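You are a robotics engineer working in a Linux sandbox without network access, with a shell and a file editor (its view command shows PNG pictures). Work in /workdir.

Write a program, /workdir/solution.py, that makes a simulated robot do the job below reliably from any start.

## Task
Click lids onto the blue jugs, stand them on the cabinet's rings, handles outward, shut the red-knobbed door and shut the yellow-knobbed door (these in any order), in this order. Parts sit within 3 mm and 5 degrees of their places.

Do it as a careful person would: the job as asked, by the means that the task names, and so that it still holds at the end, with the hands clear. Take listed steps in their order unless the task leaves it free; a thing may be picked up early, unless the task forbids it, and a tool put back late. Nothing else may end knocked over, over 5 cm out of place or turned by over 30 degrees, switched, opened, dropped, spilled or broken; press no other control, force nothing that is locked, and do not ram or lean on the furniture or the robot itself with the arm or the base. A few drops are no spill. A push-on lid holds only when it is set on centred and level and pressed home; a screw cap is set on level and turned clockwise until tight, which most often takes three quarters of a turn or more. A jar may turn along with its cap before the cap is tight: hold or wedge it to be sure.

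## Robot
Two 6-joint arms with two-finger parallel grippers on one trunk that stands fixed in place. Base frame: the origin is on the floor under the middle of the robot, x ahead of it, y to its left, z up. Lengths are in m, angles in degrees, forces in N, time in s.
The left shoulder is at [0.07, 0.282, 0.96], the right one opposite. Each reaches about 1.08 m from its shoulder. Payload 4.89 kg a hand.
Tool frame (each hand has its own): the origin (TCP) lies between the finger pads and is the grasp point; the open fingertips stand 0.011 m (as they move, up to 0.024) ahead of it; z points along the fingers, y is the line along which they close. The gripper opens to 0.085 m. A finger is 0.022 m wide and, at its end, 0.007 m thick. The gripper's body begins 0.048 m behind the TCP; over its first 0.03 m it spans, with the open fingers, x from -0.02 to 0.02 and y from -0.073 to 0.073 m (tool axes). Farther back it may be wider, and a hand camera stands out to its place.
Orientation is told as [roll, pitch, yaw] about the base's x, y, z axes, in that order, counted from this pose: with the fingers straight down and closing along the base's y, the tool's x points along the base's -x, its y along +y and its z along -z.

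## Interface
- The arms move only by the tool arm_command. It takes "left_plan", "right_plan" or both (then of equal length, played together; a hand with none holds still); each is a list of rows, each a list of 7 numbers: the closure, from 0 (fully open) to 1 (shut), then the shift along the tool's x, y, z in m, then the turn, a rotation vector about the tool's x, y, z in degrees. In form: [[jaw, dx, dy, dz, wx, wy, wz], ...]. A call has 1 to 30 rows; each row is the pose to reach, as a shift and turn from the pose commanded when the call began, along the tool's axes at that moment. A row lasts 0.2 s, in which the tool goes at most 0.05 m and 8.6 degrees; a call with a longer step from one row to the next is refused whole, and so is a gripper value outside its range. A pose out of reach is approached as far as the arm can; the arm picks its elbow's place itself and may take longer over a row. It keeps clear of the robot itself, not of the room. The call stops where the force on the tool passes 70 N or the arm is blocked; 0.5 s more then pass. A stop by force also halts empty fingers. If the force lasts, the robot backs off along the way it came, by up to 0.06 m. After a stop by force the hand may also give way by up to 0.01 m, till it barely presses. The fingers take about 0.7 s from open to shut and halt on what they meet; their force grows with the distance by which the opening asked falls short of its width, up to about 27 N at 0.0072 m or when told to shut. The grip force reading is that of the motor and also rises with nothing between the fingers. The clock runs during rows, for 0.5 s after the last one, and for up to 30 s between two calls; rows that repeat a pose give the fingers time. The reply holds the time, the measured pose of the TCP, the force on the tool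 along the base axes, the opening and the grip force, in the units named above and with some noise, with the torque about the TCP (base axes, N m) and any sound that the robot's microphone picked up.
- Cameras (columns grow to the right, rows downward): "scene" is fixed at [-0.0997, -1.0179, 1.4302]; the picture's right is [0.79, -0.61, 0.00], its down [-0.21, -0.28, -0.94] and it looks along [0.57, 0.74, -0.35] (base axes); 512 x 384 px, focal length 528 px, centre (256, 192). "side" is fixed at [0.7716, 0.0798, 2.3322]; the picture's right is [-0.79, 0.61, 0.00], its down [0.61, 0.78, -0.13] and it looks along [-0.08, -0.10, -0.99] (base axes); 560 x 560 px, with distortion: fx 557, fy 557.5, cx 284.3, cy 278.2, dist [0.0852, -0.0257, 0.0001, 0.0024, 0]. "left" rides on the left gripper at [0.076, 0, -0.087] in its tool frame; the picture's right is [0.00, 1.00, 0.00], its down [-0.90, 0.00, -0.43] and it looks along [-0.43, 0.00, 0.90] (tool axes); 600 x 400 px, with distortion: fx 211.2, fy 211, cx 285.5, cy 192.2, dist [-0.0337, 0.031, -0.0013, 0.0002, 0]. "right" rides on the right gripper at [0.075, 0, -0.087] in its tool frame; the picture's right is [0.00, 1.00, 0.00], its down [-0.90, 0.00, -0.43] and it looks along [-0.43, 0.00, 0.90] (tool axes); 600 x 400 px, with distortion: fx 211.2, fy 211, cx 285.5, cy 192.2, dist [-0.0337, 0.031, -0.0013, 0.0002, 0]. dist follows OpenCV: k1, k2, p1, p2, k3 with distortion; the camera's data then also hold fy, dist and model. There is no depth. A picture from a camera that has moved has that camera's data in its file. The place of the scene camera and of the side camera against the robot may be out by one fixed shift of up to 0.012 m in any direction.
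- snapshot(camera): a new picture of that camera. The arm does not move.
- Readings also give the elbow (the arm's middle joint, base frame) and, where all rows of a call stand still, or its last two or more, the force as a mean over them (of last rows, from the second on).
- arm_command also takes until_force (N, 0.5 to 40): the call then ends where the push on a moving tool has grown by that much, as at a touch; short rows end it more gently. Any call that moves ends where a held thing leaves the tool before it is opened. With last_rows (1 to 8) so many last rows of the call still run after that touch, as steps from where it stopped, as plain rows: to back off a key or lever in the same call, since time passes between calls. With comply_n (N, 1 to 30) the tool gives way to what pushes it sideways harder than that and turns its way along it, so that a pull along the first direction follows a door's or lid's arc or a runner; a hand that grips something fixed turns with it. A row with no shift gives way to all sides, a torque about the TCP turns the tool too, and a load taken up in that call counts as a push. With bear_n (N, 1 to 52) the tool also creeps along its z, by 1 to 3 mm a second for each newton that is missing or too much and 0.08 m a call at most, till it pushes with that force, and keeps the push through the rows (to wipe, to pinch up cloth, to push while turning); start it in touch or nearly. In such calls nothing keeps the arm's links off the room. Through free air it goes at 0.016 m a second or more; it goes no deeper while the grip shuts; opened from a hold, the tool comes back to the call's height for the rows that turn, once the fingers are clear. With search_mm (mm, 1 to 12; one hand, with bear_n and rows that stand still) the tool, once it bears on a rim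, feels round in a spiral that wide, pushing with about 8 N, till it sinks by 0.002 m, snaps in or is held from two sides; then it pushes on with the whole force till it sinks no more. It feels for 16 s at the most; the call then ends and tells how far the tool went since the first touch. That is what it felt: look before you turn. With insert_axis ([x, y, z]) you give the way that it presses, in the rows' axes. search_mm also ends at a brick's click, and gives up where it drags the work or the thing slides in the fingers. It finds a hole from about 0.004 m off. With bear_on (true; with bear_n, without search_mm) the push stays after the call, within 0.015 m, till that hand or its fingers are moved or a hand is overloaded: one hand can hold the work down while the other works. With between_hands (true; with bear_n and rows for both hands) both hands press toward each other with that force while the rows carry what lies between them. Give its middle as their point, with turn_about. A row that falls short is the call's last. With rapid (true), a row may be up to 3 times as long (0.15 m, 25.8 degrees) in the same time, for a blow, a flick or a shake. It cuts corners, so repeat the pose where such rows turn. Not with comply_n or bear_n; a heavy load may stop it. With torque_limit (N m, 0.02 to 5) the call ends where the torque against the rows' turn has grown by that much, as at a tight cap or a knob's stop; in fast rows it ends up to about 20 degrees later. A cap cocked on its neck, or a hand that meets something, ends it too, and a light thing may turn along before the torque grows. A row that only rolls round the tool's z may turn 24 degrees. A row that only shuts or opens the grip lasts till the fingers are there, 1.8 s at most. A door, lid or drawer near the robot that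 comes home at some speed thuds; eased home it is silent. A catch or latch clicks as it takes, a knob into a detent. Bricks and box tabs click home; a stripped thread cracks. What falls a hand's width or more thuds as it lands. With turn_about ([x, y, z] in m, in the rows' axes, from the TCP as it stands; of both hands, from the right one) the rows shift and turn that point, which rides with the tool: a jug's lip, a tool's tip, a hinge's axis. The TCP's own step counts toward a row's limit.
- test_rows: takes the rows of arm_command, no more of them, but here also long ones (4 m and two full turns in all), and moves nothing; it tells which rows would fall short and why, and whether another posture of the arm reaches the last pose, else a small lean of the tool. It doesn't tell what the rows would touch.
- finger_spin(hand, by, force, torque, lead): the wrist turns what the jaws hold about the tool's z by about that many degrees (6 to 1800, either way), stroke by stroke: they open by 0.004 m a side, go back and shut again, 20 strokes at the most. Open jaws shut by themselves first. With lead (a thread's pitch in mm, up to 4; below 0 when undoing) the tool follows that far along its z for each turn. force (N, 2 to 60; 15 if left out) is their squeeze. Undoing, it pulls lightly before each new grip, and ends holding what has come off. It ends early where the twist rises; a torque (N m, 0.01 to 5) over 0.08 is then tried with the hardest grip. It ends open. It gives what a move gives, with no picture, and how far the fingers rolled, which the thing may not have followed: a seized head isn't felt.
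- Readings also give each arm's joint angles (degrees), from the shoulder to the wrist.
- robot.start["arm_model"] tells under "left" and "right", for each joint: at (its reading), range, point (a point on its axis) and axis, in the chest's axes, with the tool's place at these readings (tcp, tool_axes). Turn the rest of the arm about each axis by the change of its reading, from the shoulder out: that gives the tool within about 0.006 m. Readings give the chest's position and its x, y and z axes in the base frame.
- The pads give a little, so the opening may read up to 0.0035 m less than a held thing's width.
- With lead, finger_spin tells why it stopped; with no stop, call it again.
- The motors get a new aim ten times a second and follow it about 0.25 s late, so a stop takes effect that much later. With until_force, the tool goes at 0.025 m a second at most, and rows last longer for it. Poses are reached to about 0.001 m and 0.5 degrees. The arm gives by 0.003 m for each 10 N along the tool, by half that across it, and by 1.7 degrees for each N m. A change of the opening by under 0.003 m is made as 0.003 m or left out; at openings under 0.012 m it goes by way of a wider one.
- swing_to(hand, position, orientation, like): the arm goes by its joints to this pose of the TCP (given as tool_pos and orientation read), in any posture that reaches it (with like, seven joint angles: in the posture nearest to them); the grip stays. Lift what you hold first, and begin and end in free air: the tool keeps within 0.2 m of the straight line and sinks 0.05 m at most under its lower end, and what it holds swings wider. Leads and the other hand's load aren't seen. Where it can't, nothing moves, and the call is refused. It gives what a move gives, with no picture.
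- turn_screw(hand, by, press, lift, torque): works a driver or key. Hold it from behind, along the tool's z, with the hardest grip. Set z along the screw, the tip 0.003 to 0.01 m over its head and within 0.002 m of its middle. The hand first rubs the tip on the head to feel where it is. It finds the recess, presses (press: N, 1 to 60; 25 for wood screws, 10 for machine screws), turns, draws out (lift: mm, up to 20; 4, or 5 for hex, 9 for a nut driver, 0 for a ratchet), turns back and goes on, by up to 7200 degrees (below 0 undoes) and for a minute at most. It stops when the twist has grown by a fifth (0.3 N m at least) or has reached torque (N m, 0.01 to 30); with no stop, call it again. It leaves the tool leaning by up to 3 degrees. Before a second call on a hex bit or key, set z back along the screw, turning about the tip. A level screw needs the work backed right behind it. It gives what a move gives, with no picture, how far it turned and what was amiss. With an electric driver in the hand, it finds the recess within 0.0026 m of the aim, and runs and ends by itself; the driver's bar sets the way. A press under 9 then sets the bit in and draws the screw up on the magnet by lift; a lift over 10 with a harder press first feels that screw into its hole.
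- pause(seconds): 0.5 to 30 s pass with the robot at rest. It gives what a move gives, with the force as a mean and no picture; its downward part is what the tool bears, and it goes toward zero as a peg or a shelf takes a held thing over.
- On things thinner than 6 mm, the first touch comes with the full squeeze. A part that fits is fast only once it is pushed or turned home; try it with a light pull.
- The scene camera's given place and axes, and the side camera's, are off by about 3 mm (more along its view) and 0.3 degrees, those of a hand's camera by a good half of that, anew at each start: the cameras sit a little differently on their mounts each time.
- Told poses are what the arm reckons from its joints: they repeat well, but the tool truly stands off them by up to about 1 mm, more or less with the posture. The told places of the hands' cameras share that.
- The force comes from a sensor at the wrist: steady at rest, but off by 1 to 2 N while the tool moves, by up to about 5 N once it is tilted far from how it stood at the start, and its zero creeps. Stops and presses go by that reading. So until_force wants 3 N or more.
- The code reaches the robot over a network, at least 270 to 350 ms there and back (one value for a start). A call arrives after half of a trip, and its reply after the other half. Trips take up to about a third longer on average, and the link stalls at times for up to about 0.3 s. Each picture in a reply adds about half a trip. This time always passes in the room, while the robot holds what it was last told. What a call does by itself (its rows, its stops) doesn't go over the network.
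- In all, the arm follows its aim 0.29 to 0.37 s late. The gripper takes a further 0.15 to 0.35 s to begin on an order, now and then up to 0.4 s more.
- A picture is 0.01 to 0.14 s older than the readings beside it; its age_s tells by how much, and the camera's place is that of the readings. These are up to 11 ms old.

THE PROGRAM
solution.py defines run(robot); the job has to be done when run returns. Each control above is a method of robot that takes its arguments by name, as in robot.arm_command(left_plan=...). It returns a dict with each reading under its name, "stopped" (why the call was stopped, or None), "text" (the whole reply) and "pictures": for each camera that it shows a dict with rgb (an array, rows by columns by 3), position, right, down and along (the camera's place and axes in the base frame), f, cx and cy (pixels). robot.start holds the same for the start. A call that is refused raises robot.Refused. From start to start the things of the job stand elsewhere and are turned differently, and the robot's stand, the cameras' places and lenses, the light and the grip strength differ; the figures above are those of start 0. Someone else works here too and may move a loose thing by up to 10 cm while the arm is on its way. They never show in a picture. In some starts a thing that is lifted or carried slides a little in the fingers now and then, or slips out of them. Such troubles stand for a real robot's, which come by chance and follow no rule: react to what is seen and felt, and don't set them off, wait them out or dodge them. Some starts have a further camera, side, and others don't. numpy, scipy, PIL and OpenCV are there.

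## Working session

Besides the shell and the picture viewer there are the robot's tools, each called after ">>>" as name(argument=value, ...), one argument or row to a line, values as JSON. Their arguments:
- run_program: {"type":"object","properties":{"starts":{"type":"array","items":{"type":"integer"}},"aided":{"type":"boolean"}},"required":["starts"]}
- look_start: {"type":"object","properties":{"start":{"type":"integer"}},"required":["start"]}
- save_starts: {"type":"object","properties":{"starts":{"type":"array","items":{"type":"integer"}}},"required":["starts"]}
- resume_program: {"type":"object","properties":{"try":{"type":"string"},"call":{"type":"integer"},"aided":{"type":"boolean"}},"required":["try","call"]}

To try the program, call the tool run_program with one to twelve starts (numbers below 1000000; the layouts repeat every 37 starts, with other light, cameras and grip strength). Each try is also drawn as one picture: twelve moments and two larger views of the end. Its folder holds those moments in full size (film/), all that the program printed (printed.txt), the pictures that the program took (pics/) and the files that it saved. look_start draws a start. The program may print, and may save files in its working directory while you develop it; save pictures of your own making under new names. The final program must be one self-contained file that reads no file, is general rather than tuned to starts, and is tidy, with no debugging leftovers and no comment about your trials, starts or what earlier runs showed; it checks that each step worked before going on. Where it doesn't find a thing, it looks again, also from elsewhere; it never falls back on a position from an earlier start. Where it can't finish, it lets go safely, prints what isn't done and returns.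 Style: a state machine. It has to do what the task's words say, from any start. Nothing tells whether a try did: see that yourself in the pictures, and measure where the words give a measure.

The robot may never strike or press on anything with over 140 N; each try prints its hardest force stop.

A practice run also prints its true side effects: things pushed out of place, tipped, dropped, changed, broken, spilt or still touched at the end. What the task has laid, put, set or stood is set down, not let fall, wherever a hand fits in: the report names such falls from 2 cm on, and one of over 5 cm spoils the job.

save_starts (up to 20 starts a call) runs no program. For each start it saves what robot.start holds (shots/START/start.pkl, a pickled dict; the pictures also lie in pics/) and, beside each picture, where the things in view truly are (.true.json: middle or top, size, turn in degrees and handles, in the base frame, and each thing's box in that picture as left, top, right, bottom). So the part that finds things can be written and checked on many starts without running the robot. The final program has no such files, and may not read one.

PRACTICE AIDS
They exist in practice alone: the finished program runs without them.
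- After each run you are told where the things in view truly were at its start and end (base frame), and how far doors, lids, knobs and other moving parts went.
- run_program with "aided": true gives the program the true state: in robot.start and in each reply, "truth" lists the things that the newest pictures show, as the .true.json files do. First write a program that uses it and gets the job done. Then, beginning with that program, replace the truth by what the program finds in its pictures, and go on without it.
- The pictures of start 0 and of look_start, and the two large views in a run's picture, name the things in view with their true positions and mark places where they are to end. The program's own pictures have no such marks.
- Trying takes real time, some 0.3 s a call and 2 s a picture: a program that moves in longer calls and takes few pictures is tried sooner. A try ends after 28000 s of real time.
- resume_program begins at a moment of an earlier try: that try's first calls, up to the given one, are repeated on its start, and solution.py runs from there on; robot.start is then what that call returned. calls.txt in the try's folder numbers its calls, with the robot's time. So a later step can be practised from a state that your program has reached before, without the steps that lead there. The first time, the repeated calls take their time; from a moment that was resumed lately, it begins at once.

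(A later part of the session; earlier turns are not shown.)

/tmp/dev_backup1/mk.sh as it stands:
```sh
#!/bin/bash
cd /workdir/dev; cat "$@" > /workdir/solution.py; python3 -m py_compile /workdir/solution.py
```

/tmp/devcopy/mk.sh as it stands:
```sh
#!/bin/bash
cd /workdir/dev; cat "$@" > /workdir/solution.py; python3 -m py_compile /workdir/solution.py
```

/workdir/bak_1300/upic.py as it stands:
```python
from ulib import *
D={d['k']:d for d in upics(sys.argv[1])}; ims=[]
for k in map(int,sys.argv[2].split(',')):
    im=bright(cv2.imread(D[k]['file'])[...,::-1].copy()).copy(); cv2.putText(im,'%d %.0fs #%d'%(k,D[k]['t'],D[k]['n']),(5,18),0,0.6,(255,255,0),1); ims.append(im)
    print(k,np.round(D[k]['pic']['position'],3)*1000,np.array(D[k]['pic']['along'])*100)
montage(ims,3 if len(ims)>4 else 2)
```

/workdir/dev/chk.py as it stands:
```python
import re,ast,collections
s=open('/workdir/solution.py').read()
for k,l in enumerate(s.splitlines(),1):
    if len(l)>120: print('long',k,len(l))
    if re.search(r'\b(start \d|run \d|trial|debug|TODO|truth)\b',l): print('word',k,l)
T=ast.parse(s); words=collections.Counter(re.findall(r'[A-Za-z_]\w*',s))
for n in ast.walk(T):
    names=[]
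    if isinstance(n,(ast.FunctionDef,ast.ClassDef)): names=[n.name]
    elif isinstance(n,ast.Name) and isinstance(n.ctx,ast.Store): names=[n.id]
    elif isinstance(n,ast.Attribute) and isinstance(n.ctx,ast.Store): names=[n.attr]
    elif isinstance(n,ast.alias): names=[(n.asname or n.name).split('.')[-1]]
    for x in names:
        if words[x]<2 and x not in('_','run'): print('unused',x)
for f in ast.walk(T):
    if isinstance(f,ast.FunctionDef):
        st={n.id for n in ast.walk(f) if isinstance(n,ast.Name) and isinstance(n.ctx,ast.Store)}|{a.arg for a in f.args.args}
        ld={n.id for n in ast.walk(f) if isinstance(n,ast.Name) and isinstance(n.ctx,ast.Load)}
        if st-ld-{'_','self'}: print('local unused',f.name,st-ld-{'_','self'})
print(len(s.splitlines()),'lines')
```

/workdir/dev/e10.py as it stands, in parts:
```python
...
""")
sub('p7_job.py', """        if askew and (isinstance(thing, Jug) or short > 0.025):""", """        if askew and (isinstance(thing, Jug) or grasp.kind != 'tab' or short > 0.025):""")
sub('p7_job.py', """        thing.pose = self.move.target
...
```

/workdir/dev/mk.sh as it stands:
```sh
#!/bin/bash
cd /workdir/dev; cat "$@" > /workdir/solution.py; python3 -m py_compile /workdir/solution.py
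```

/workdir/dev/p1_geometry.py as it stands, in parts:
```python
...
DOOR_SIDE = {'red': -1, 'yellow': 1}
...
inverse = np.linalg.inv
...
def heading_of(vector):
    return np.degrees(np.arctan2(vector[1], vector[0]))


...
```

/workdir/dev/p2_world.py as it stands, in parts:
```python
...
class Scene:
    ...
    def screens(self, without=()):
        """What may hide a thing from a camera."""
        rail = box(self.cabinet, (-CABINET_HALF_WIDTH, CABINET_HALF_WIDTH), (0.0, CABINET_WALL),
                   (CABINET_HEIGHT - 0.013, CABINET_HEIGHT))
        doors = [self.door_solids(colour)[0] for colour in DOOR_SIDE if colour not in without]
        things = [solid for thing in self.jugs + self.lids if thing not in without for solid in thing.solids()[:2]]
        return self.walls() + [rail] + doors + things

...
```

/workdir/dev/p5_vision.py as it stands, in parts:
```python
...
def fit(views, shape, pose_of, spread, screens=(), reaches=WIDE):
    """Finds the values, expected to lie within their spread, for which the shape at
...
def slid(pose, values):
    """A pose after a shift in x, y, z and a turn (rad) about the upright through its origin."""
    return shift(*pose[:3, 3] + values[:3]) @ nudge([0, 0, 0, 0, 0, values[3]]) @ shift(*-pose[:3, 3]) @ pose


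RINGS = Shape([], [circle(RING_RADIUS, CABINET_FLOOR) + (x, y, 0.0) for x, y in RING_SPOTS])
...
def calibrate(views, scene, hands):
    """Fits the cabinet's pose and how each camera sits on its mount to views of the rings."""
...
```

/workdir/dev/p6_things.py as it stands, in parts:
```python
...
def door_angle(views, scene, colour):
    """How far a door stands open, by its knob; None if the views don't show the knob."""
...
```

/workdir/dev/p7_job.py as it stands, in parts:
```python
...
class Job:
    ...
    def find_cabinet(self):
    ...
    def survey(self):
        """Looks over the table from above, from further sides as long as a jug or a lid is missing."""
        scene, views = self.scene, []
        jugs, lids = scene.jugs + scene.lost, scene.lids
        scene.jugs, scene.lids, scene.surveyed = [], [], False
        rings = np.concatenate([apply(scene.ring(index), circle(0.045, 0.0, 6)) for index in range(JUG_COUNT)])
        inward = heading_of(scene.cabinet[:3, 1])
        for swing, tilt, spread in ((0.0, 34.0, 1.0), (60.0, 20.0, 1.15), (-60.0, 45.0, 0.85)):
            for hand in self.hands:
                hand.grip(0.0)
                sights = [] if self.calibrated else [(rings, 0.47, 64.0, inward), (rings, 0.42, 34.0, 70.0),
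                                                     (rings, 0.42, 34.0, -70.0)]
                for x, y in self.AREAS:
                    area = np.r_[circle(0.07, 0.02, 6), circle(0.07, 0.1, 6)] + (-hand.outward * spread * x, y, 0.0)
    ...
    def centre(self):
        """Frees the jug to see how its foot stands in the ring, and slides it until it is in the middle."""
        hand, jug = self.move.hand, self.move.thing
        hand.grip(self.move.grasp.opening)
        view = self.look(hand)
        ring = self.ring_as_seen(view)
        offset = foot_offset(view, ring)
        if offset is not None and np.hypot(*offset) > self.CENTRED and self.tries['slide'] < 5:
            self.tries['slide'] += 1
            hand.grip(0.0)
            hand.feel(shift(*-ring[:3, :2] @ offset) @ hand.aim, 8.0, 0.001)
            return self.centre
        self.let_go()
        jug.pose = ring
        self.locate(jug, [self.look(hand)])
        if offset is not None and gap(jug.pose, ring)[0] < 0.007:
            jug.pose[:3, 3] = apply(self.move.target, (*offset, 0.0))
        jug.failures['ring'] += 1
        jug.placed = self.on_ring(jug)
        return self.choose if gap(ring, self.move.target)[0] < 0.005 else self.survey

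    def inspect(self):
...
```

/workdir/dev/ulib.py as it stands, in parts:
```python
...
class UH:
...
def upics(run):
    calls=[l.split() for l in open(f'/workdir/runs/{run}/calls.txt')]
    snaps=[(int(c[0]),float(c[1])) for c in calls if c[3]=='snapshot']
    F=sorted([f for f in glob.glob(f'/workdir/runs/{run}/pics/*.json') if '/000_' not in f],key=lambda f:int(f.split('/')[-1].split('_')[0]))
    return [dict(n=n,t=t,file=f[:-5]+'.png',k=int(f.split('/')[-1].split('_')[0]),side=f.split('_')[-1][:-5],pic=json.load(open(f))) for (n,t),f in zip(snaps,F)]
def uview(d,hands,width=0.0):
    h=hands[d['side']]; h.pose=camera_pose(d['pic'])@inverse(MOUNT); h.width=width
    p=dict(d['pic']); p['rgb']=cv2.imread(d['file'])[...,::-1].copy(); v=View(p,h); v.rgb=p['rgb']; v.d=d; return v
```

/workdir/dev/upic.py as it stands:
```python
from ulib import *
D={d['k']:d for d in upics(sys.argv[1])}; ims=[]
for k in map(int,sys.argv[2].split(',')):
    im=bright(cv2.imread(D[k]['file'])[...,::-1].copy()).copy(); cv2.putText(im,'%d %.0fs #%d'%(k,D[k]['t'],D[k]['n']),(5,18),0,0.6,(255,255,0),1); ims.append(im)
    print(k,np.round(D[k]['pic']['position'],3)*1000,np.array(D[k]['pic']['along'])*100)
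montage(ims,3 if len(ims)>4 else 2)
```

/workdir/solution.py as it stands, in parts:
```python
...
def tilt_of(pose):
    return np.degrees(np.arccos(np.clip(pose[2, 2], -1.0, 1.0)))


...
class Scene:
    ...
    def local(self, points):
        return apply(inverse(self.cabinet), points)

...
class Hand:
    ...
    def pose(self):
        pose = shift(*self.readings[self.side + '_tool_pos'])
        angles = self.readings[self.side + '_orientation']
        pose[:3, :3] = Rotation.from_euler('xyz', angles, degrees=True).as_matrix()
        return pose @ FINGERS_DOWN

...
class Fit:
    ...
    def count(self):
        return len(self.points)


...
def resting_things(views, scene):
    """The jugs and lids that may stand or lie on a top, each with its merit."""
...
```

View /workdir/dev/t379.png

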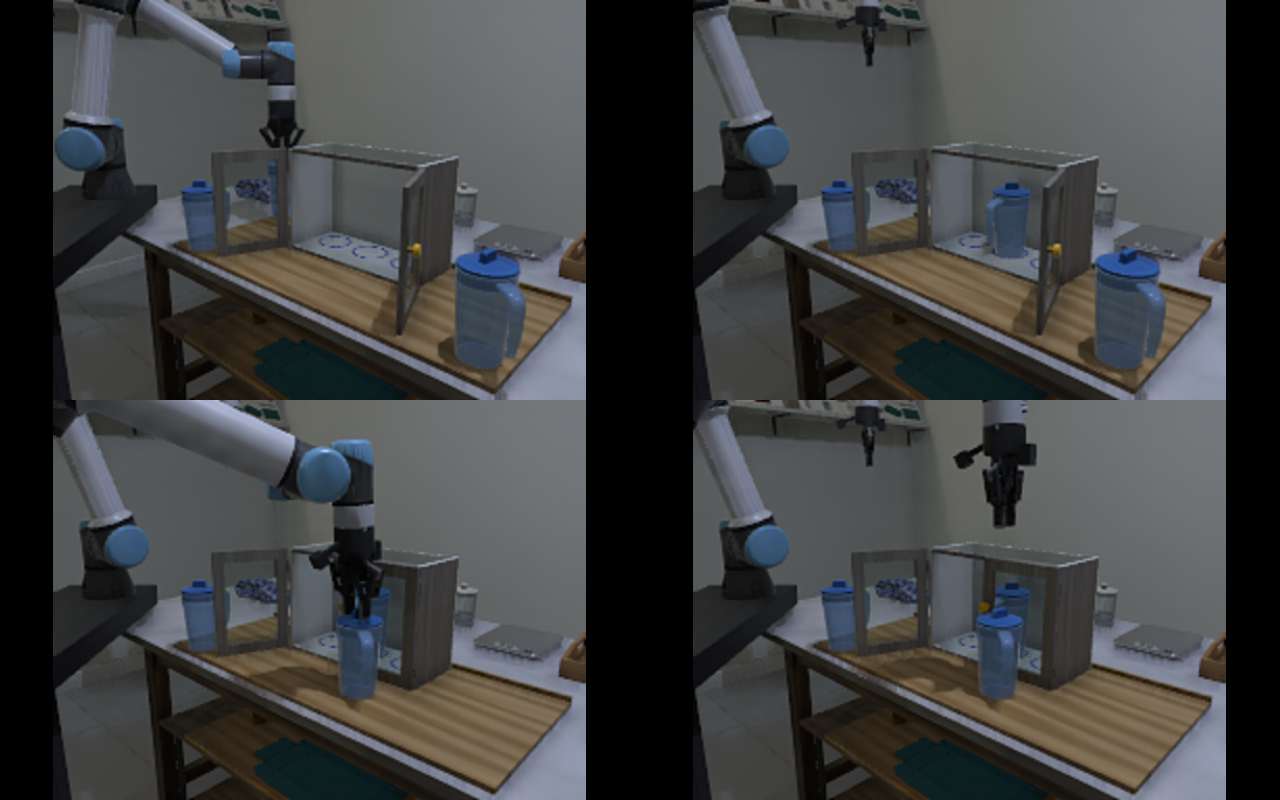

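```bash
cd /workdir/dev; cat ulib.py r355.py; sed -n 1493,1540p ../solution.py; sed -n 1732,1747p ../solution.py; sed -n 1900,1958p ../solution.py; python3 - <<'E'
from ulib import *
print([(d['k'],round(d['t']),d['n']) for d in upics('047_start379') if d['t']<900])
E
```

```text
from vlib import *
import glob,json
np.set_printoptions(precision=1, suppress=True, linewidth=200)
class UH:
    def __init__(s,side): s.side=side; s.mount=np.eye(4)
MOUNT=np.eye(4); MOUNT[:3]=np.transpose([[0,1,0],[-0.9026,0,-0.4305],[-0.4305,0,0.9026],[0.0755,0,-0.087]])
def upics(run):
    calls=[l.split() for l in open(f'/workdir/runs/{run}/calls.txt')]
    snaps=[(int(c[0]),float(c[1])) for c in calls if c[3]=='snapshot']
    F=sorted([f for f in glob.glob(f'/workdir/runs/{run}/pics/*.json') if '/000_' not in f],key=lambda f:int(f.split('/')[-1].split('_')[0]))
    return [dict(n=n,t=t,file=f[:-5]+'.png',k=int(f.split('/')[-1].split('_')[0]),side=f.split('_')[-1][:-5],pic=json.load(open(f))) for (n,t),f in zip(snaps,F)]
def uview(d,hands,width=0.0):
    h=hands[d['side']]; h.pose=camera_pose(d['pic'])@inverse(MOUNT); h.width=width
    p=dict(d['pic']); p['rgb']=cv2.imread(d['file'])[...,::-1].copy(); v=View(p,h); v.rgb=p['rgb']; v.d=d; return v
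from ulib import *
import sys
P=upics('044_start355'); H={k:UH(k) for k in ('left','right')}
first=[uview(d,H) for d in P if d['t']<100]
S=Scene(); S.cabinet=find_cabinet(first[:2])
for c in DOOR_SIDE: S.doors[c]=112.0
calibrate(first,S,list(H.values()))
S.jugs=[Jug(standing(0.72,-0.08,0.722,0),0.0),Jug(standing(0.4,0.178,0.722,0),0.0)]
for lo,hi in eval(sys.argv[1]):
    ds=[d for d in P if lo<d['t']<hi and d['pic']['position'][2]>0.96]
    views=[uview(d,H) for d in ds]; screens=S.screens(); print('survey',[d['k'] for d in ds])
    for lid,m in tumbled_lids(views,S,[]):
        if S.local(lid.middle)[0]<-0.48 and S.local(lid.middle)[1]<0.2:
            print('  %.2f tilt %3.0f'%(m,tilt_of(lid.pose)),S.local(apply(lid.pose,0.0125*Z))*1000,lid.pose[:3,2]*100,doubt_of(lid,S,[]))
            near=nearest_views(views,lid,screens)
            print('     ',[('%.2f'%merit_of(f),round(tilt_of(f.pose))) for f in overturned_fits(near,apply(lid.pose,0.018*Z),S)])
    for lid,m in resting_things(views,S):
        if S.local(lid.middle)[0]<-0.48 and isinstance(lid,Lid): print('  resting %.2f'%m,S.local(lid.middle)*1000)
def find_cabinet(views):
    """The cabinet's pose, from the row of rings on its floor; None if the views don't show it."""
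    step, corner = 0.004, np.array([0.35, -0.65])
    grid = corner + np.moveaxis(np.mgrid[:230, :325], 0, -1) * step
    lines = [cv2.morphologyEx(view.blue, cv2.MORPH_TOPHAT, np.ones((7, 7))).clip(0.0, 0.12) * view.free
             for view in views]
    headings = np.arange(0.0, 180.0, 1.0)
    row = np.stack([np.cos(np.radians(headings)), np.sin(np.radians(headings))]) * RING_SPOTS[2, 0] / step
    guesses = []
    for height in np.arange(0.55, 0.9, 0.01):
        points = np.dstack([grid, np.full(grid.shape[:2], height)])
        votes = sum(view.sample(line, view.project(points)) for view, line in zip(views, lines))
        votes = cv2.filter2D(votes, -1, ring_filter(RING_RADIUS, step, step))
        peaks = np.argwhere(votes == ndimage.maximum_filter(votes, 9))
        for peak in peaks[np.argsort(-votes[tuple(peaks.T)])[:8]]:
            three = np.array([ndimage.map_coordinates(votes, peak[:, None] + k * row, order=1) for k in (-1, 0, 1)])
            merit = three.min(axis=0) + three.mean(axis=0)
            pose = standing(*corner + peak * step, height, headings[merit.argmax()])
            if pose[:2, 1] @ pose[:2, 3] < 0.0:
                pose = pose @ turn(Z, 180.0)
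            guesses.append((merit.max(), pose @ shift(0.0, -RING_SPOTS[1, 1], -CABINET_FLOOR)))
    fits = [fit(views, RINGS, lambda values, _, pose=pose: slid(pose, values), (0.01, 0.01, 0.01, 0.03),
                Scene(pose).walls(), NEAR)
            for _, pose in sorted(guesses, key=lambda guess: -guess[0])[:4]]
    best = max(fits, key=lambda found: found.support * found.count)
    return best.pose if best.support > 0.5 and best.count > 100 else None


def calibrate(views, scene, hands):
    """Fits the cabinet's pose and how each camera sits on its mount to views of the rings."""
    def pose_of(values, view):
        pose = slid(scene.cabinet, values)
        if view is None:
            return pose
        first = 4 + 6 * hands.index(view.hand)
        return view.camera @ inverse(view.camera @ nudge(values[first:first + 6])) @ pose

    found = fit(views, RINGS, pose_of, [0.01, 0.01, 0.01, 0.03] + ([0.0008] * 3 + [0.0013] * 3) * len(hands),
                scene.screens(), (5.0, 3.0, 2.0, 2.0))
    scene.cabinet = found.pose
    for hand, values in zip(hands, found.values[4:].reshape(-1, 6)):
        hand.mount = hand.mount @ nudge(values)
    return found


# --------------------------------------------------------------------------- finding jugs and lids


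def door_angle(views, scene, colour):
    """How far a door stands open, by its knob; None if the views don't show the knob."""
    angles = np.arange(-3.0, DOOR_STOP + 3.0, 0.5)
    knobs = np.array([apply(scene.door_frame(colour, angle), KNOB) for angle in angles])
    merits = np.zeros(len(angles))
    for view in views:
        tint = view.colours[colour]
        size = view.focal[0] * KNOB_RADIUS / np.linalg.norm(knobs - view.camera[:3, 3], axis=1)
        inner, outer = (view.sample(tint, view.project(knobs)[:, None]
                                    + size[:, None, None] * circle(radius, 0.0, 12)[:, :2]) for radius in (0.45, 1.9))
        merits += np.maximum(inner.mean(axis=1) - np.percentile(outer, 75, axis=1) - 0.02, 0.0) * view.sees(knobs)
    best = merits.argmax()
    near = (abs(angles - angles[best]) < 6.0) * np.maximum(merits - merits[best] / 2, 0.0)
    return float(np.clip(near @ angles / near.sum(), 0.0, DOOR_STOP)) if merits[best] > 0.08 else None


def take_stock(views, scene, jugs, lids):
    """Puts the jugs and lids that the views show into the scene, with what is known of the remembered ones;
    returns the merit of each."""
    scene.jugs, scene.lids = [], []
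    merits = dict([*resting_things(views, scene), *unmoved_things(views, scene, jugs + lids)])
    scene.jugs = likeliest(merits, Jug, SURE + 0.05, scene)
    if len(scene.jugs) < JUG_COUNT:
        merits.update(tumbled_jugs(views, scene))
        scene.jugs = likeliest(merits, Jug, LIKELY, scene)
    looking_bare = [jug for jug in scene.jugs if not jug.lidded]
    scene.lost = inherit(scene.jugs, jugs)
    for jug in scene.jugs:
        jug.tab = jug.tab if jug.clicked else None
    scene.lids = [lid for lid in likeliest(merits, Lid, SURE + 0.3, scene) if lid.upright]
    merits.update(tumbled_lids(views, scene, lids))
    if len(likeliest(merits, Lid, SURE, scene)) + sum(jug.clicked for jug in jugs) > JUG_COUNT:
        for jug in looking_bare:
            jug.tab, jug.clicked = None, False
    scene.lids = likeliest(merits, Lid, LIKELY, scene)[:JUG_COUNT - sum(jug.clicked for jug in scene.jugs)]
    inherit(scene.lids, lids)
    return {thing: merits[thing] for thing in scene.jugs + scene.lids}


def cabinet_as_seen(views, scene):
    """The pose of the cabinet, which a push may have shifted, by the rings that the views show."""
    found = fit(views, RINGS, lambda values, _: slid(scene.cabinet, values), (0.005, 0.005, 0.0003, 0.005),
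                scene.screens())
    return found.pose if found.support > 0.4 and found.count >= 20 else scene.cabinet


def foot_offset(view, ring):
    """Where a jug's foot stands in the frame of its ring, by the gap that shows between the foot
    and the ring's line; None if the view doesn't show that."""
    radii, gaps = np.arange(0.025, 0.052, 0.0004), np.arange(0.0, 0.0125, 0.0002)
    line = RING_RADIUS + np.arange(-0.003, 0.0031, 0.0002)[:, None, None]
    foot, inner, outer = line - gaps[:, None], line - RING_LINE / 2, line + RING_LINE / 2
    centred_gap, blur = RING_RADIUS - JUG_FOOT_RADIUS + 0.0006, 1.1
    offsets = np.mgrid[-0.005:0.0051:0.0001, -0.005:0.0051:0.0001].reshape(2, -1).T
    misfits = []
    for way in circle(1.0, 0.0, 90)[np.arange(-16, 17)]:
        points = apply(ring, way * radii[:, None])
        if not view.sees(points).all():
            continue
        pixels = view.project(points)
        beside = view.project(apply(ring, way * radii[0] + 0.001 * np.cross(Z, way)))
        width = blur * np.ptp(radii) / abs(np.linalg.det([pixels[-1] - pixels[0], unit(beside - pixels[0])]))
        body, band_start, band_end = (special.ndtr((edge - radii) / width)
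                                      for edge in (foot, np.maximum(inner, foot), outer))
        model = np.stack([np.ones_like(body), band_end - band_start, body], -1)
        profile = view.sample(view.blue, pixels)
        shares = profile @ model
        blues = np.linalg.solve(np.swapaxes(model, -1, -2) @ model + 1e-6 * np.eye(3), shares[..., None])[..., 0]
        errors = (profile @ profile - np.sum(blues * shares, -1) * (blues[..., 1:] >= 0.0).all(-1)).min(axis=0)
        misfits.append(np.interp(centred_gap - offsets @ way[:2], gaps, np.log(errors / errors.min())))
    misfit = np.mean(misfits, axis=0) if len(misfits) >= 15 else np.ones(1)
    return offsets[misfit.argmin()] if misfit.min() < 0.7 else None


# ------------------------------------------------------------------------------- the state machine
[(5, 8, 4), (11, 18, 8), (15, 29, 11), (17, 32, 13), (20, 39, 15), (23, 45, 17), (25, 49, 19), (28, 52, 21), (30, 55, 23), (34, 63, 26), (37, 66, 28), (41, 73, 31), (43, 78, 33), (46, 81, 35), (48, 84, 37), (51, 87, 39), (57, 120, 43), (59, 122, 45), (63, 128, 48), (66, 132, 51), (71, 143, 55), (72, 143, 56), (75, 146, 58), (77, 149, 60), (92, 172, 73), (97, 187, 76), (99, 189, 78), (103, 194, 81), (106, 199, 84), (111, 213, 88), (112, 213, 89), (114, 216, 91), (117, 219, 93), (129, 239, 104), (134, 254, 108), (136, 257, 110), (139, 262, 113), (143, 266, 116), (148, 279, 120), (149, 280, 121), (151, 282, 123), (153, 285, 125), (174, 320, 144), (181, 336, 150), (183, 339, 152), (186, 344, 155), (190, 348, 158), (194, 363, 162), (201, 374, 168), (208, 391, 174), (211, 397, 177), (214, 402, 180), (217, 406, 183), (220, 411, 185), (224, 421, 189), (230, 432, 195), (235, 438, 199), (239, 444, 203), (241, 447, 205), (251, 474, 214), (253, 477, 216), (255, 480, 218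), (259, 485, 221), (263, 495, 225), (265, 498, 227), (268, 503, 230), (270, 506, 232), (273, 540, 234), (275, 545, 236), (280, 588, 240), (282, 592, 242), (284, 595, 244), (287, 600, 247), (290, 610, 250), (293, 615, 252), (295, 618, 254), (297, 621, 256), (300, 656, 258), (302, 661, 260), (305, 671, 263), (307, 677, 265), (311, 713, 268), (313, 716, 270), (316, 722, 273), (318, 725, 275), (321, 734, 278), (323, 739, 280), (325, 744, 282), (327, 747, 284), (330, 782, 286), (332, 787, 288), (335, 797, 291), (337, 803, 293), (342, 845, 297), (344, 848, 299), (347, 853, 302), (350, 858, 305), (367, 897, 321)]
```

```bash
cd /workdir/dev; python3 upic.py 047_start379 214,217,220,224,230,235,239,241,251 >/dev/null; cat > r379.py <<'E'
from ulib import *
P=upics('047_start379'); H={k:UH(k) for k in ('left','right')}
first=[uview(d,H) for d in P if d['t']<100]
S=Scene(); S.cabinet=find_cabinet(first[:2])
for c in DOOR_SIDE: S.doors[c]=112.0
calibrate(first,S,list(H.values()))
C=S.cabinet.copy(); print(C[:3,3]*1000,heading_of(C[:3,0]))
first=[uview(d,H) for d in P if d['t']<100]
print({c:door_angle(first,S,c) for c in DOOR_SIDE})
def rep(vs):
    f=fit(vs, RINGS, lambda values, _: slid(S.cabinet, values), (0.005, 0.005, 0.0003, 0.005), S.screens())
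    o=inverse(C)@f.pose
    return '%.2f %d'%(f.support,f.count),o[:3,3]*1000,round(heading_of(o[:3,0]),2)
for d in P:
    if 400<d['t']<450: print(d['k'],round(d['t']),*rep([uview(d,H,0.04)]))
for lo,hi in ((470,510),(470,550),(580,625),(580,680),(700,750),(700,805)):
    vs=[uview(d,H) for d in P if lo<d['t']<hi]
    print(lo,hi,*rep(vs),{c:door_angle(vs,S,c) for c in DOOR_SIDE})
E
timeout 200 python3 r379.py
```

```text
[744.4  15.1 720.1] -44.934730673828355
{'red': 110.9170464901296, 'yellow': 110.78593776474442}
214 402 0.89 79 [-1.8  3.4 -0. ] 0.09
217 406 0.89 78 [-1.8  2.5 -0.1] 0.08
220 411 0.64 144 [0.3 5.6 0. ] 0.07
224 421 0.72 144 [-0.2  5.5  0.4] 0.08
230 432 0.73 144 [-0.2  5.4  0.5] 0.1
235 438 0.72 144 [-0.3  5.2  0.5] 0.11
239 444 0.74 144 [-0.1  5.2  0.6] 0.06
241 447 0.82 144 [-0.1  4.8  0.3] 0.06
470 510 0.69 572 [ 0.1 -0.3 -0.1] 0.06 {'red': 110.62450598284025, 'yellow': 109.97249844444472}
470 550 0.68 627 [ 0.2 -0.3 -0.2] 0.07 {'red': 110.62450598284025, 'yellow': 110.31719507225236}
580 625 0.69 384 [-0.  -0.7  0.2] -0.06 {'red': 110.95123321652994, 'yellow': 110.4565135086896}
580 680 0.67 498 [ 0.1 -0.6  0.1] 0.0 {'red': 110.92583631605675, 'yellow': 110.57088706609925}
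700 750 0.61 353 [0.9 2.6 0. ] 0.02 {'red': 110.81606465918189, 'yellow': 110.361160802119}
700 805 0.60 462 [0.4 1.7 0.1] -0.11 {'red': 110.96631885416876, 'yellow': 110.49537369858021}
```

View /workdir/dev/t.png

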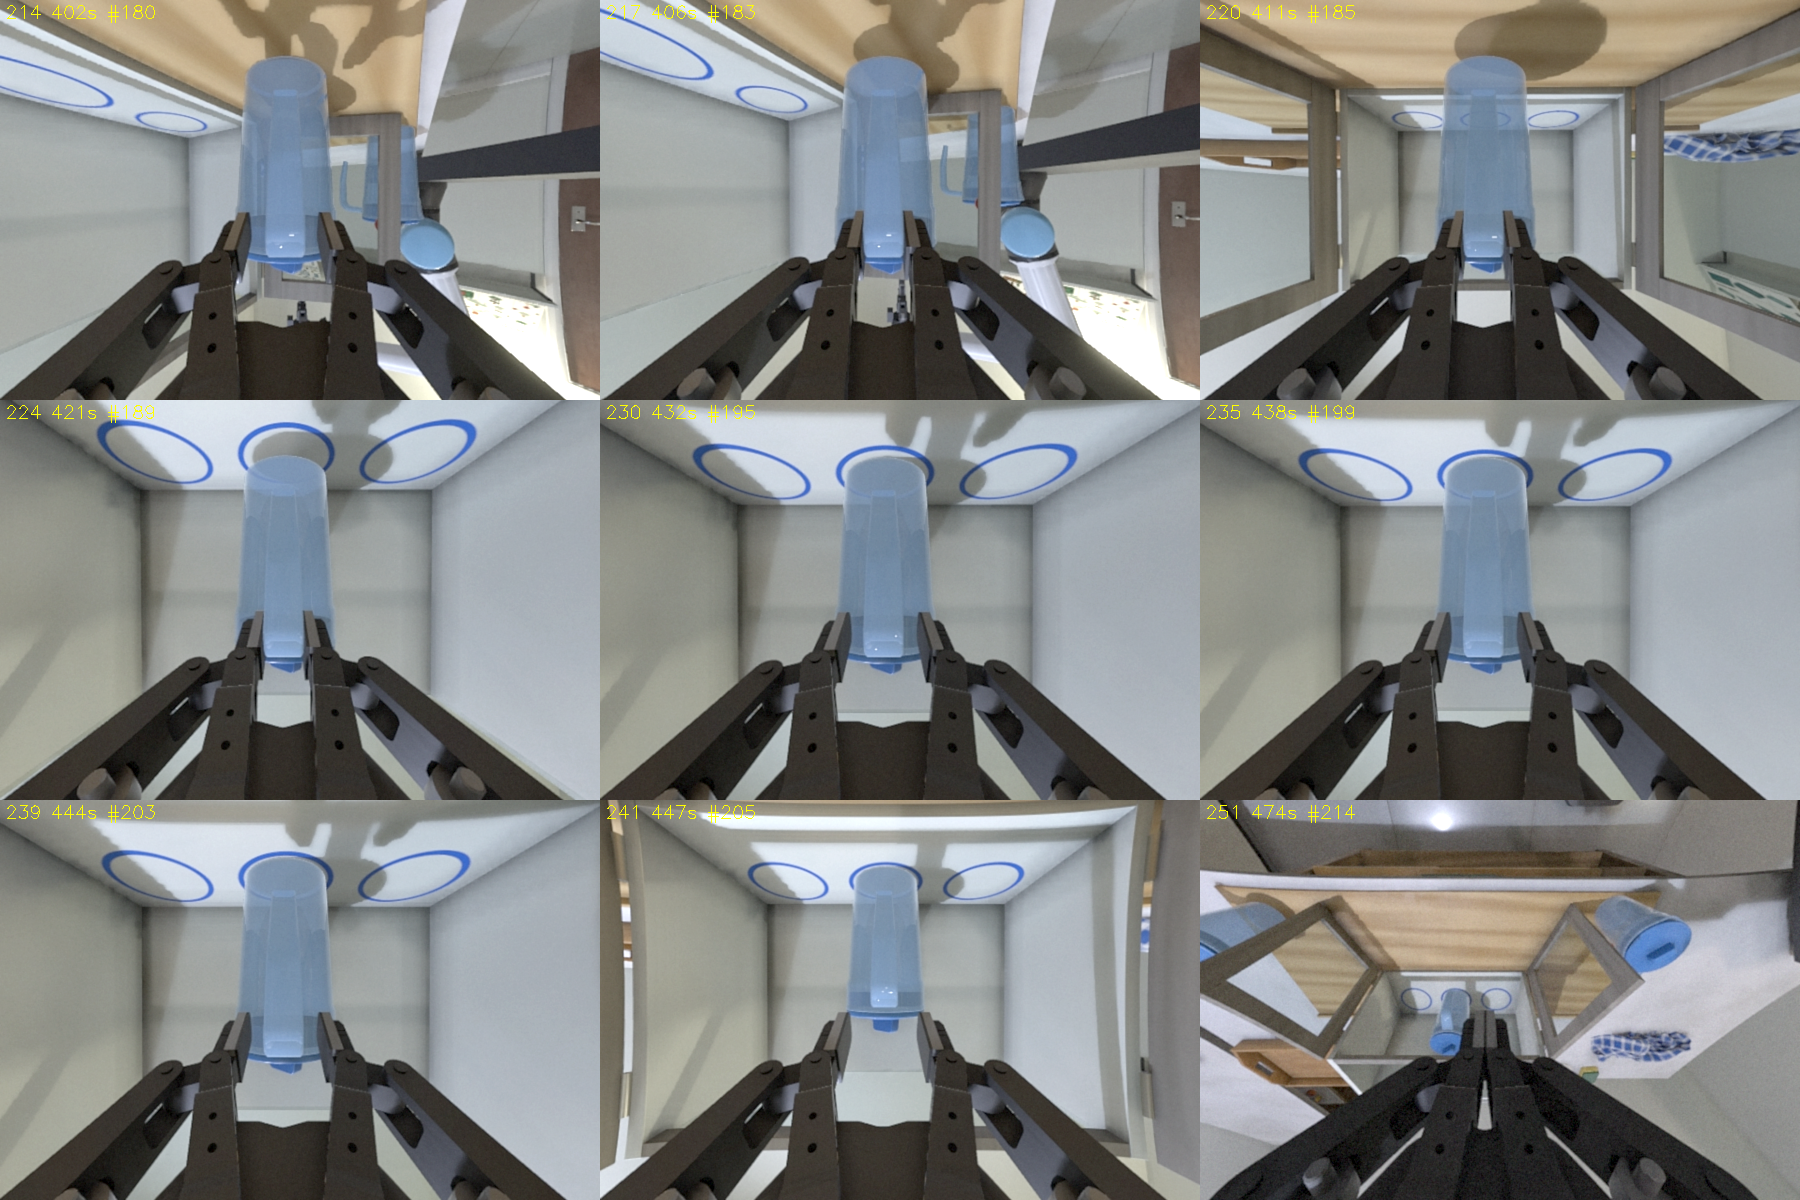

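```bash
cd /workdir/dev; python3 upic.py 047_start379 263,265,268,270,342,344,347,350,367 >/dev/null; sed -n 1748,1899p ../solution.py; cat > r379b.py <<'E'
from ulib import *
P=upics('047_start379'); H={k:UH(k) for k in ('left','right')}
first=[uview(d,H) for d in P if d['t']<100]
S=Scene(); S.cabinet=find_cabinet(first[:2])
for c in DOOR_SIDE: S.doors[c]=110.7
calibrate(first,S,list(H.values()))
first=[uview(d,H) for d in P if d['t']<100]
def show(m):
    for t,v in m: print('   ',t.name,'%.2f'%v,S.local(t.pose[:3,3])*1000,t.pose[:3,3]*1000,'tilt %.0f'%tilt_of(t.pose),getattr(t,'tab',''))
print('first'); show(resting_things(first,S))
for lo,hi in ((470,510),):
    vs=[uview(d,H) for d in P if lo<d['t']<hi]
    print(lo,hi); show(resting_things(vs,S))
E
timeout 200 python3 r379b.py
```

```text
def nearest_views(views, thing, screens):
    showing = [view for view in views if view.sees(thing.middle + circle(0.04, 0.0, 6), screens).mean() > 0.4]
    return sorted(showing, key=lambda view: np.linalg.norm(view.camera[:3, 3] - thing.middle))[:4]


def merit_of(found):
    return found.support * min(1.0, found.count / 80)


def fit_jug(views, pose, scene, fitter):
    """Finds the handle of a jug whose body is at a pose, and whether it has a lid; returns it with its merit."""
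    screens = scene.screens()
    pose = pose @ turn(Z, handle_turn(views, Jug(pose), scene, screens))
    jug = max((Jug(fitter(views, Jug(pose, tab), screens).pose, tab) for tab in (None, 0.0)),
              key=lambda jug: merit_of(fit_resting(views, jug, screens, NARROW)))
    found = fit_again(views, jug, screens)
    jug.pose, seat = found.pose, found.pose @ jug.seat()
    if merit_of(found) > LIKELY and shows_lid(views, seat, screens):
        jug.turn_tab(find_tab(views, seat, screens)[0])
    return jug, merit_of(found)


def lid_of(found, views, screens, upright):
    """The lid that a fit stands for, with its tab as seen, and its merit."""
    degrees, merit = find_tab(views, found.pose, screens)
    return Lid(found.pose @ turn(Z, degrees), upright), merit_of(found) + merit


def resting_things(views, scene):
    """The jugs and lids that may stand or lie on a top, each with its merit."""
    screens = scene.screens()
    for thing in guesses(views, scene):
        near = nearest_views(views, thing, screens)
        found = fit_resting(near, thing, screens)
        if isinstance(thing, Jug) and merit_of(found) > 0.2:
            yield fit_jug(near, found.pose, scene, fit_resting)
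        elif merit_of(found) > LIKELY and shows_lid(near, found.pose, screens):
            yield lid_of(found, near, screens, True)


def out_of_true(thing, scene):
    return tilt_of(thing.pose) > 6.0 or not scene.rests(thing)


def tumbled_jugs(views, scene):
    """Further jugs that may lean on something, each with its merit."""
    screens = scene.screens()
    for thing in guesses(views, scene):
        if isinstance(thing, Jug) and scene.off_things(thing.middle) > 0.0:
            near = nearest_views(views, thing, screens)
            found = fit_tumbled(near, thing, screens, LOOSE, BODY)
            if merit_of(found) > 0.25:
                jug, merit = fit_jug(near, found.pose, scene, fit_tumbled)
                if out_of_true(jug, scene):
                    yield jug, merit - 0.05


def deep_blue_spots(views, scene):
    """The places, away from the known things, that nearly all views show in the deep blue of a lid."""
    grid = np.mgrid[-0.8:0.8:0.015, TABLE_EDGE:0.27:0.015, 0.01:CABINET_HEIGHT + 0.06:0.015]
    points, screens = apply(scene.cabinet, np.moveaxis(grid, 0, -1)), scene.screens()
    seen = np.array([view.sees(points, screens) for view in views])
    blue = seen & [view.sample(view.blue, view.project(points)) > DEEP_BLUE for view in views]
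    apart = scene.off_things(points)
    borne = (grid[2] < 0.1) | (apart < 0.07) | (abs(grid[0]) < CABINET_HALF_WIDTH + 0.06)
    share = blue.sum(axis=0) / (seen.sum(axis=0) + 0.5) * (borne & (apart > 0.008))
    mass = ndimage.gaussian_filter(share ** 4, (1.0, 1.0, 1.5), mode='constant')
    peaks = np.argwhere((mass == ndimage.maximum_filter(mass, 7)) & (mass > 0.1))
    return points[tuple(peaks[np.argsort(-mass[tuple(peaks.T)])[:5]].T)]


def doubt_of(lid, scene, remembered):
    """The merit that a supposed lid loses for lying as it can't without a prop, or as the fingers did not find it."""
    disproved = any(old.missed and not old.upright and gap(old.pose, lid.pose)[0] < 0.01
                    and old.pose[:3, 2] @ lid.pose[:3, 2] > 0.97 for old in remembered)
    rim = apply(lid.pose, circle(LID_RADIUS + 0.008, LID_FLANGE / 2, 16))
    tops = scene.top_under(rim)
    height = apply(lid.pose, np.concatenate(TUMBLED_LID_SHAPE.parts))[:, 2].min() - tops.min()
    propped = np.ptp(tops) > 0.0 or height > 0.04 or any(solid.distance(rim).min() < 0.012 for solid in scene.screens())
    rests = [doubt for (low, high), doubt in LID_TILTS.items() if low <= tilt_of(lid.pose) <= high and height < 0.006]
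    return 0.06 * disproved + min(rests + [0.03 if propped else 0.1])


def overturned_fits(views, point, scene):
    """Fits of a lid that lies upside down at a point, on its tab alone or on its tab and its edge."""
    fits = []
    for heading, tilt in [(0, 180)] + [(heading, 148) for heading in range(0, 360, 45)]:
        pose = standing(0.0, 0.0, scene.top_under(point), heading) @ tipped(tilt)
        pose[:2, 3] += (point - apply(pose, 0.018 * Z))[:2]
        fits.append(fit_resting(views, Lid(pose, False), scene.screens()))
    return fits


def tumbled_lids(views, scene, remembered):
    """Further lids that may lie any way, or on something, each with its merit."""
    screens = scene.screens()
    ways = [shift(z=height) for height in (-0.018, 0.0, 0.018)] + [
        turn(Z, heading) @ turn(Y, tilt) @ shift(z=-0.018)
        for tilt, step in ((40, 90), (80, 45), (120, 60), (155, 90), (180, 360)) for heading in range(0, 360, step)]
    for point in deep_blue_spots(views, scene):
        near, fits = nearest_views(views, Lid(shift(*point - LID_FLANGE * Z)), screens), []
        for least in (0.25, np.inf):
            tries = [fit_tumbled(near, Lid(shift(*point) @ way, False), screens, LOOSE) for way in ways]
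            fits += [fit_tumbled(near, Lid(found.pose, False), screens) for found in sorted(tries, key=merit_of)[-4:]]
            point = apply(max(fits, key=merit_of).pose, 0.018 * Z)
            if max(map(merit_of, fits)) < least:
                break
        fits += sorted(overturned_fits(near, point, scene), key=merit_of)[-2:]
        lid, merit = max((lid_of(found, near, screens, False) for found in fits),
                         key=lambda pair: pair[1] - doubt_of(pair[0], scene, remembered))
        if out_of_true(lid, scene):
            yield lid, merit - 0.05


def unmoved_things(views, scene, remembered):
    """The remembered things that are still about where they were, or hidden on their rings; each with its merit."""
    for thing in (thing for thing in remembered if not thing.missed):
        screens = Scene(scene.cabinet, scene.doors, [other for other in remembered if other is not thing]).screens()
        near = nearest_views(views, thing, screens)
        found = fit_again(near, thing, screens)
        if merit_of(found) > 0.45:
            thing.pose = found.pose
            yield thing, lid_of(found, near, screens, True)[1] if isinstance(thing, Lid) else merit_of(found) + 0.1
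        elif isinstance(thing, Jug) and thing.placed and min(scene.doors.values()) < 45.0:
            yield thing, 1.0


def likeliest(merits, kind, least, scene):
    """The supposed things of a kind, up to their number, that have the most merit and room beside each other."""
    chosen, beside = [], Scene(jugs=scene.jugs if kind is Lid else [])
    for thing in sorted(merits, key=merits.get, reverse=True):
        if (isinstance(thing, kind) and merits[thing] > least and scene.has_room_for(thing)
                and beside.off_things(thing.middle) > 0.002 and not any(collide(thing, other) for other in chosen)):
            chosen.append(thing)
    return chosen[:JUG_COUNT]


def inherit(things, remembered):
    """Takes each new one of the things for the likest remembered one that is missing; returns the others of these."""
    def unlikeness(old):
        return np.linalg.norm(old.middle - thing.middle) + (isinstance(old, Jug) and old.lidded != thing.lidded)

    missing = [old for old in remembered if old not in things]
    for thing in things:
        if thing not in remembered and missing:
            old = missing.pop(np.argmin([unlikeness(old) for old in missing]))
            thing.failures = old.failures
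            if isinstance(old, Jug) and old.clicked:
                thing.clicked, thing.tab = True, thing.tab if thing.lidded and thing.upright else old.tab
    return missing


first
    lid 0.98 [-126.2 -115.9    0. ] [573.2  22.2 720.1] tilt 0 
    lid 1.27 [   0.2 -157.8    0. ] [633.  -96.8 720.1] tilt 0 
    lid 0.96 [ 111.1 -158.8    0. ] [ 710.9 -175.8  720.1] tilt 0 
    jug 0.75 [ 377.7 -128.9    0. ] [ 920.8 -342.9  720.1] tilt 0 None
    jug 0.79 [-328.3  118.5    0. ] [595.6 330.9 720.1] tilt 0 0.0
    jug 0.82 [-347.  -148.1    0. ] [394.1 155.4 720.1] tilt 0 None
    jug 0.28 [-336.9   25.3   70.9] [523.7 270.9 791. ] tilt 78 0.0
    jug 0.25 [-256.9 -185.    74.3] [431.9  65.6 794.3] tilt 78 0.0
    jug 0.26 [-335.2   61.6   24. ] [550.6 295.4 744.1] tilt 45 0.0
    jug 0.23 [ 306.9 -148.2   28.7] [ 857.  -306.6  748.7] tilt 46 None
    jug 0.24 [-160.7   33.8  285.5] [ 654.4  152.5 1005.6] tilt 87 0.0
470 510
    jug 0.82 [-347.7 -148.3    0. ] [393.5 155.7 720.1] tilt 0 -45.0
    jug 0.79 [ 377.6 -129.4    0. ] [ 920.3 -343.2  720.1] tilt 0 -60.0
    jug 0.59 [ 0.6 92.4  9.5] [810.   80.1 729.6] tilt 0 -48.0
    jug 0.39 [-381.2  203.5   27.6] [618.2 428.4 747.7] tilt 87 0.0
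    jug 0.36 [-326.3  204.    26.7] [657.5 390.  746.8] tilt 86 0.0
    jug 0.44 [-174.2  203.4   25.4] [764.7 282.2 745.5] tilt 86 0.0
    jug 0.38 [-644.2  279.9   21.7] [486.  668.2 741.8] tilt 87 0.0
    jug 0.44 [-538.7  278.    24.2] [559.4 592.4 744.3] tilt 86 0.0
    jug 0.40 [ 1.5 49.9 40.3] [780.7  49.3 760.4] tilt 85 None
    jug 0.34 [-43.6 209.4  46.2] [861.4 194.1 766.3] tilt 88 0.0
    jug 0.23 [-265.9 -154.2   64.5] [447.2  93.7 784.5] tilt 78 0.0
    jug 0.22 [-401.3 -133.8   65. ] [365.8 203.8 785. ] tilt 81 None
    jug 0.30 [-542.5  240.7   58.3] [530.3 568.6 778.4] tilt 81 0.0
    jug 0.35 [-676.4  273.8   58.9] [458.9 686.6 779. ] tilt 81 0.0
    jug 0.33 [-191.9  167.6   72.4] [726.9 269.3 792.5] tilt 80 0.0
    jug 0.59 [ 0.6 92.4  9.5] [810.   80.1 729.6] tilt 0 -48.0
    jug 0.40 [ 6.5 50.6 39.9] [784.7  46.4 760. ] tilt 85 None
    jug 0.35 [11.3 50.7 42.4] [788.1  43.  762.4] tilt 86 0.0
    jug 0.27 [-67.2 179.9  44.7] [823.9 189.9 764.8] tilt 86 None
    jug 0.26 [-37.   18.4  70.3] [731.2  54.2 790.4] tilt 78 None
    jug 0.31 [ 17.5 196.8  34.6] [895.7 142.1 754.7] tilt 45 0.0
    jug 0.33 [ 9. 21. 35.] [765.6  23.6 755.1] tilt 47 None
    jug 0.24 [-89.1  26.   35.4] [699.7  96.4 755.5] tilt 48 None
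```

View /workdir/dev/t.png

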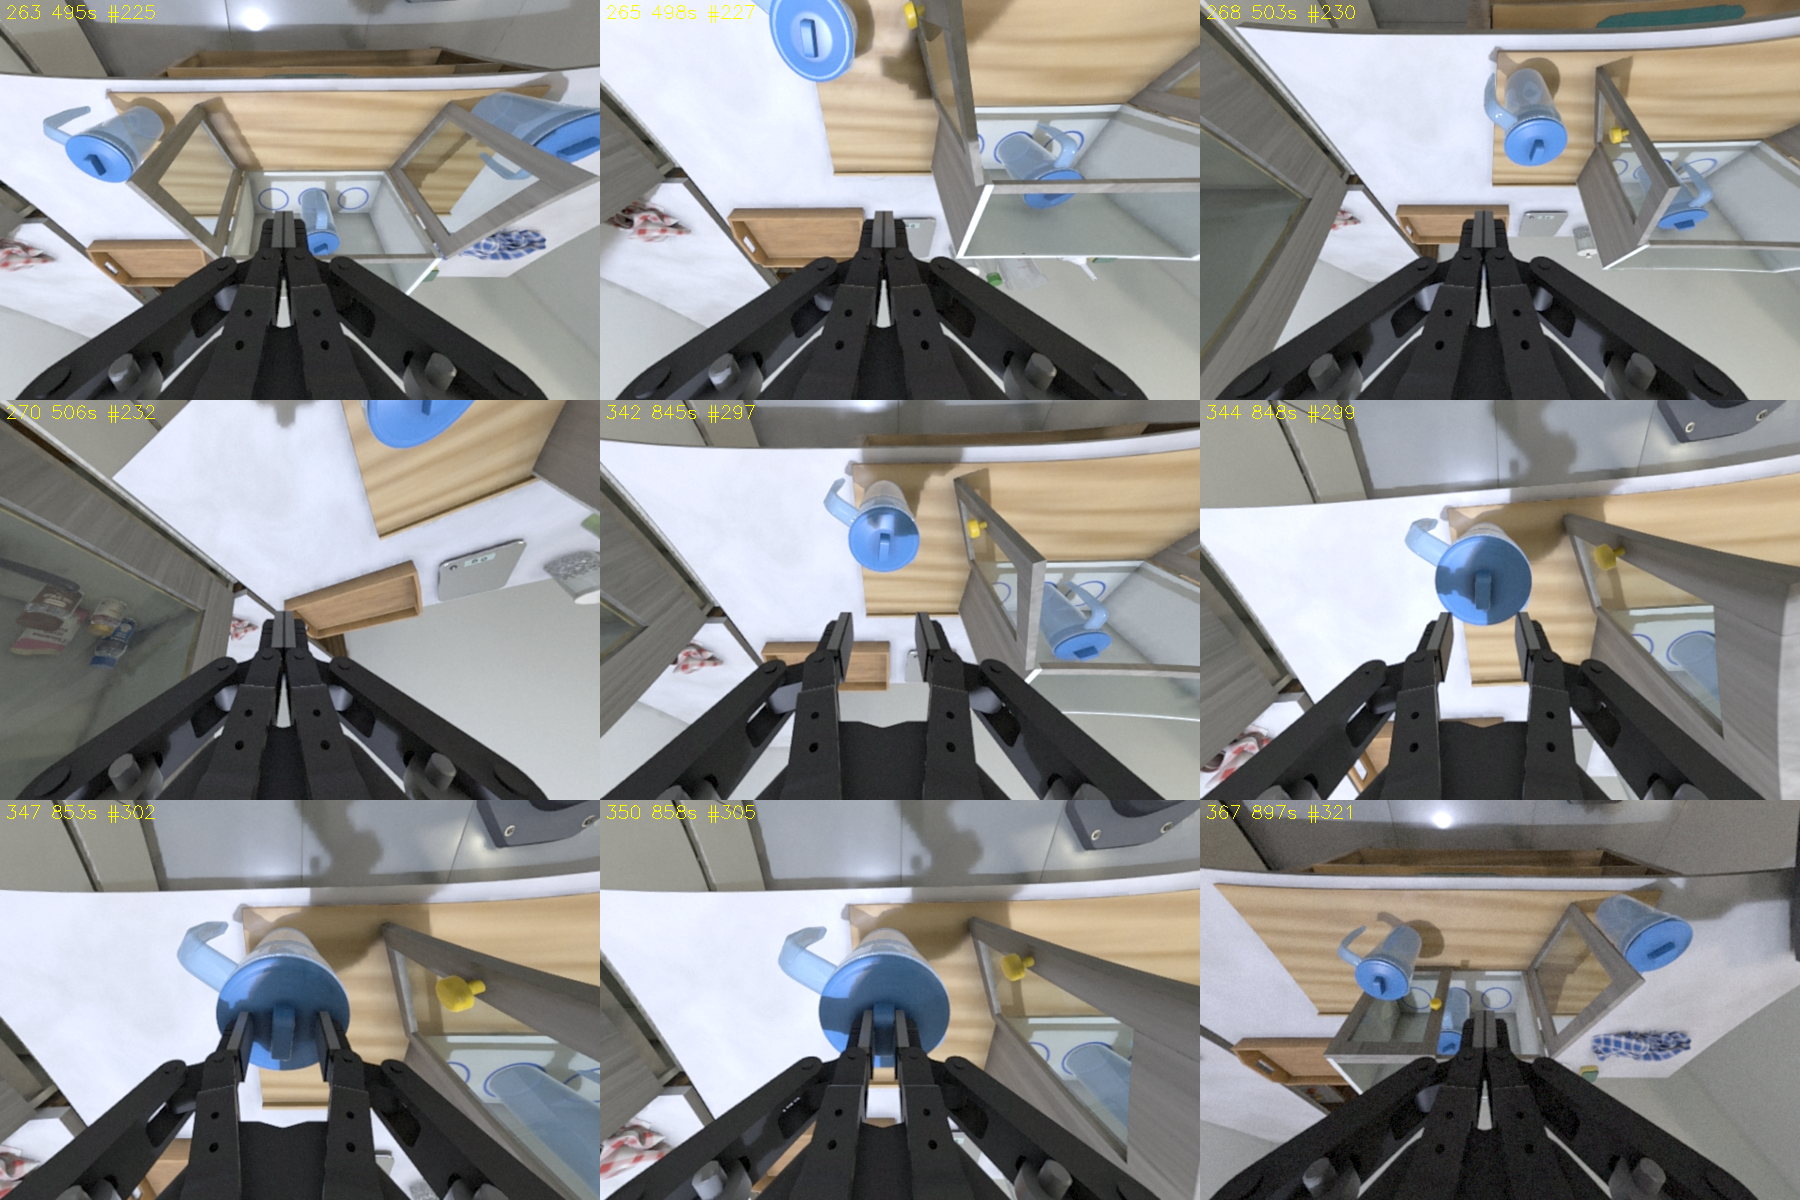

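```bash
cd /workdir/dev; grep -n "\.lost\|lost" ../solution.py; python3 - <<'E'
p='p7_job.py'; s=open(p).read()
a="        scene.jugs, scene.lids, scene.surveyed = [], [], False\n"
b="        scene.jugs, scene.lost, scene.lids, scene.surveyed = [], jugs, [], False\n"
assert s.count(a)==1; s=s.replace(a,b)
a="[0] < 0.005 else self.survey\n"
b="[0] < 0.005 else self.recover\n"
assert s.count(a)==1; s=s.replace(a,b)
open(p,'w').write(s)
E
./mk.sh p[1-7]_*.py; python3 chk.py; diff ../bak_2230/solution.py ../solution.py; python3 -c "import ast;ast.parse(open('../solution.py').read())"
```

```text
297:    lost: list = field(default_factory=list)  # the jugs that the last survey did not find again
1910:    scene.lost = inherit(scene.jugs, jugs)
2158:        jugs, lids = scene.jugs + scene.lost, scene.lids
2478:                            (sum(jug.clicked for jug in jugs + self.scene.lost), 'without a lid'),
2488 lines
2159c2159
<         scene.jugs, scene.lids, scene.surveyed = [], [], False
---
>         scene.jugs, scene.lost, scene.lids, scene.surveyed = [], jugs, [], False
2359c2359
<         return self.choose if gap(ring, self.move.target)[0] < 0.005 else self.survey
---
>         return self.choose if gap(ring, self.move.target)[0] < 0.005 else self.recover
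```

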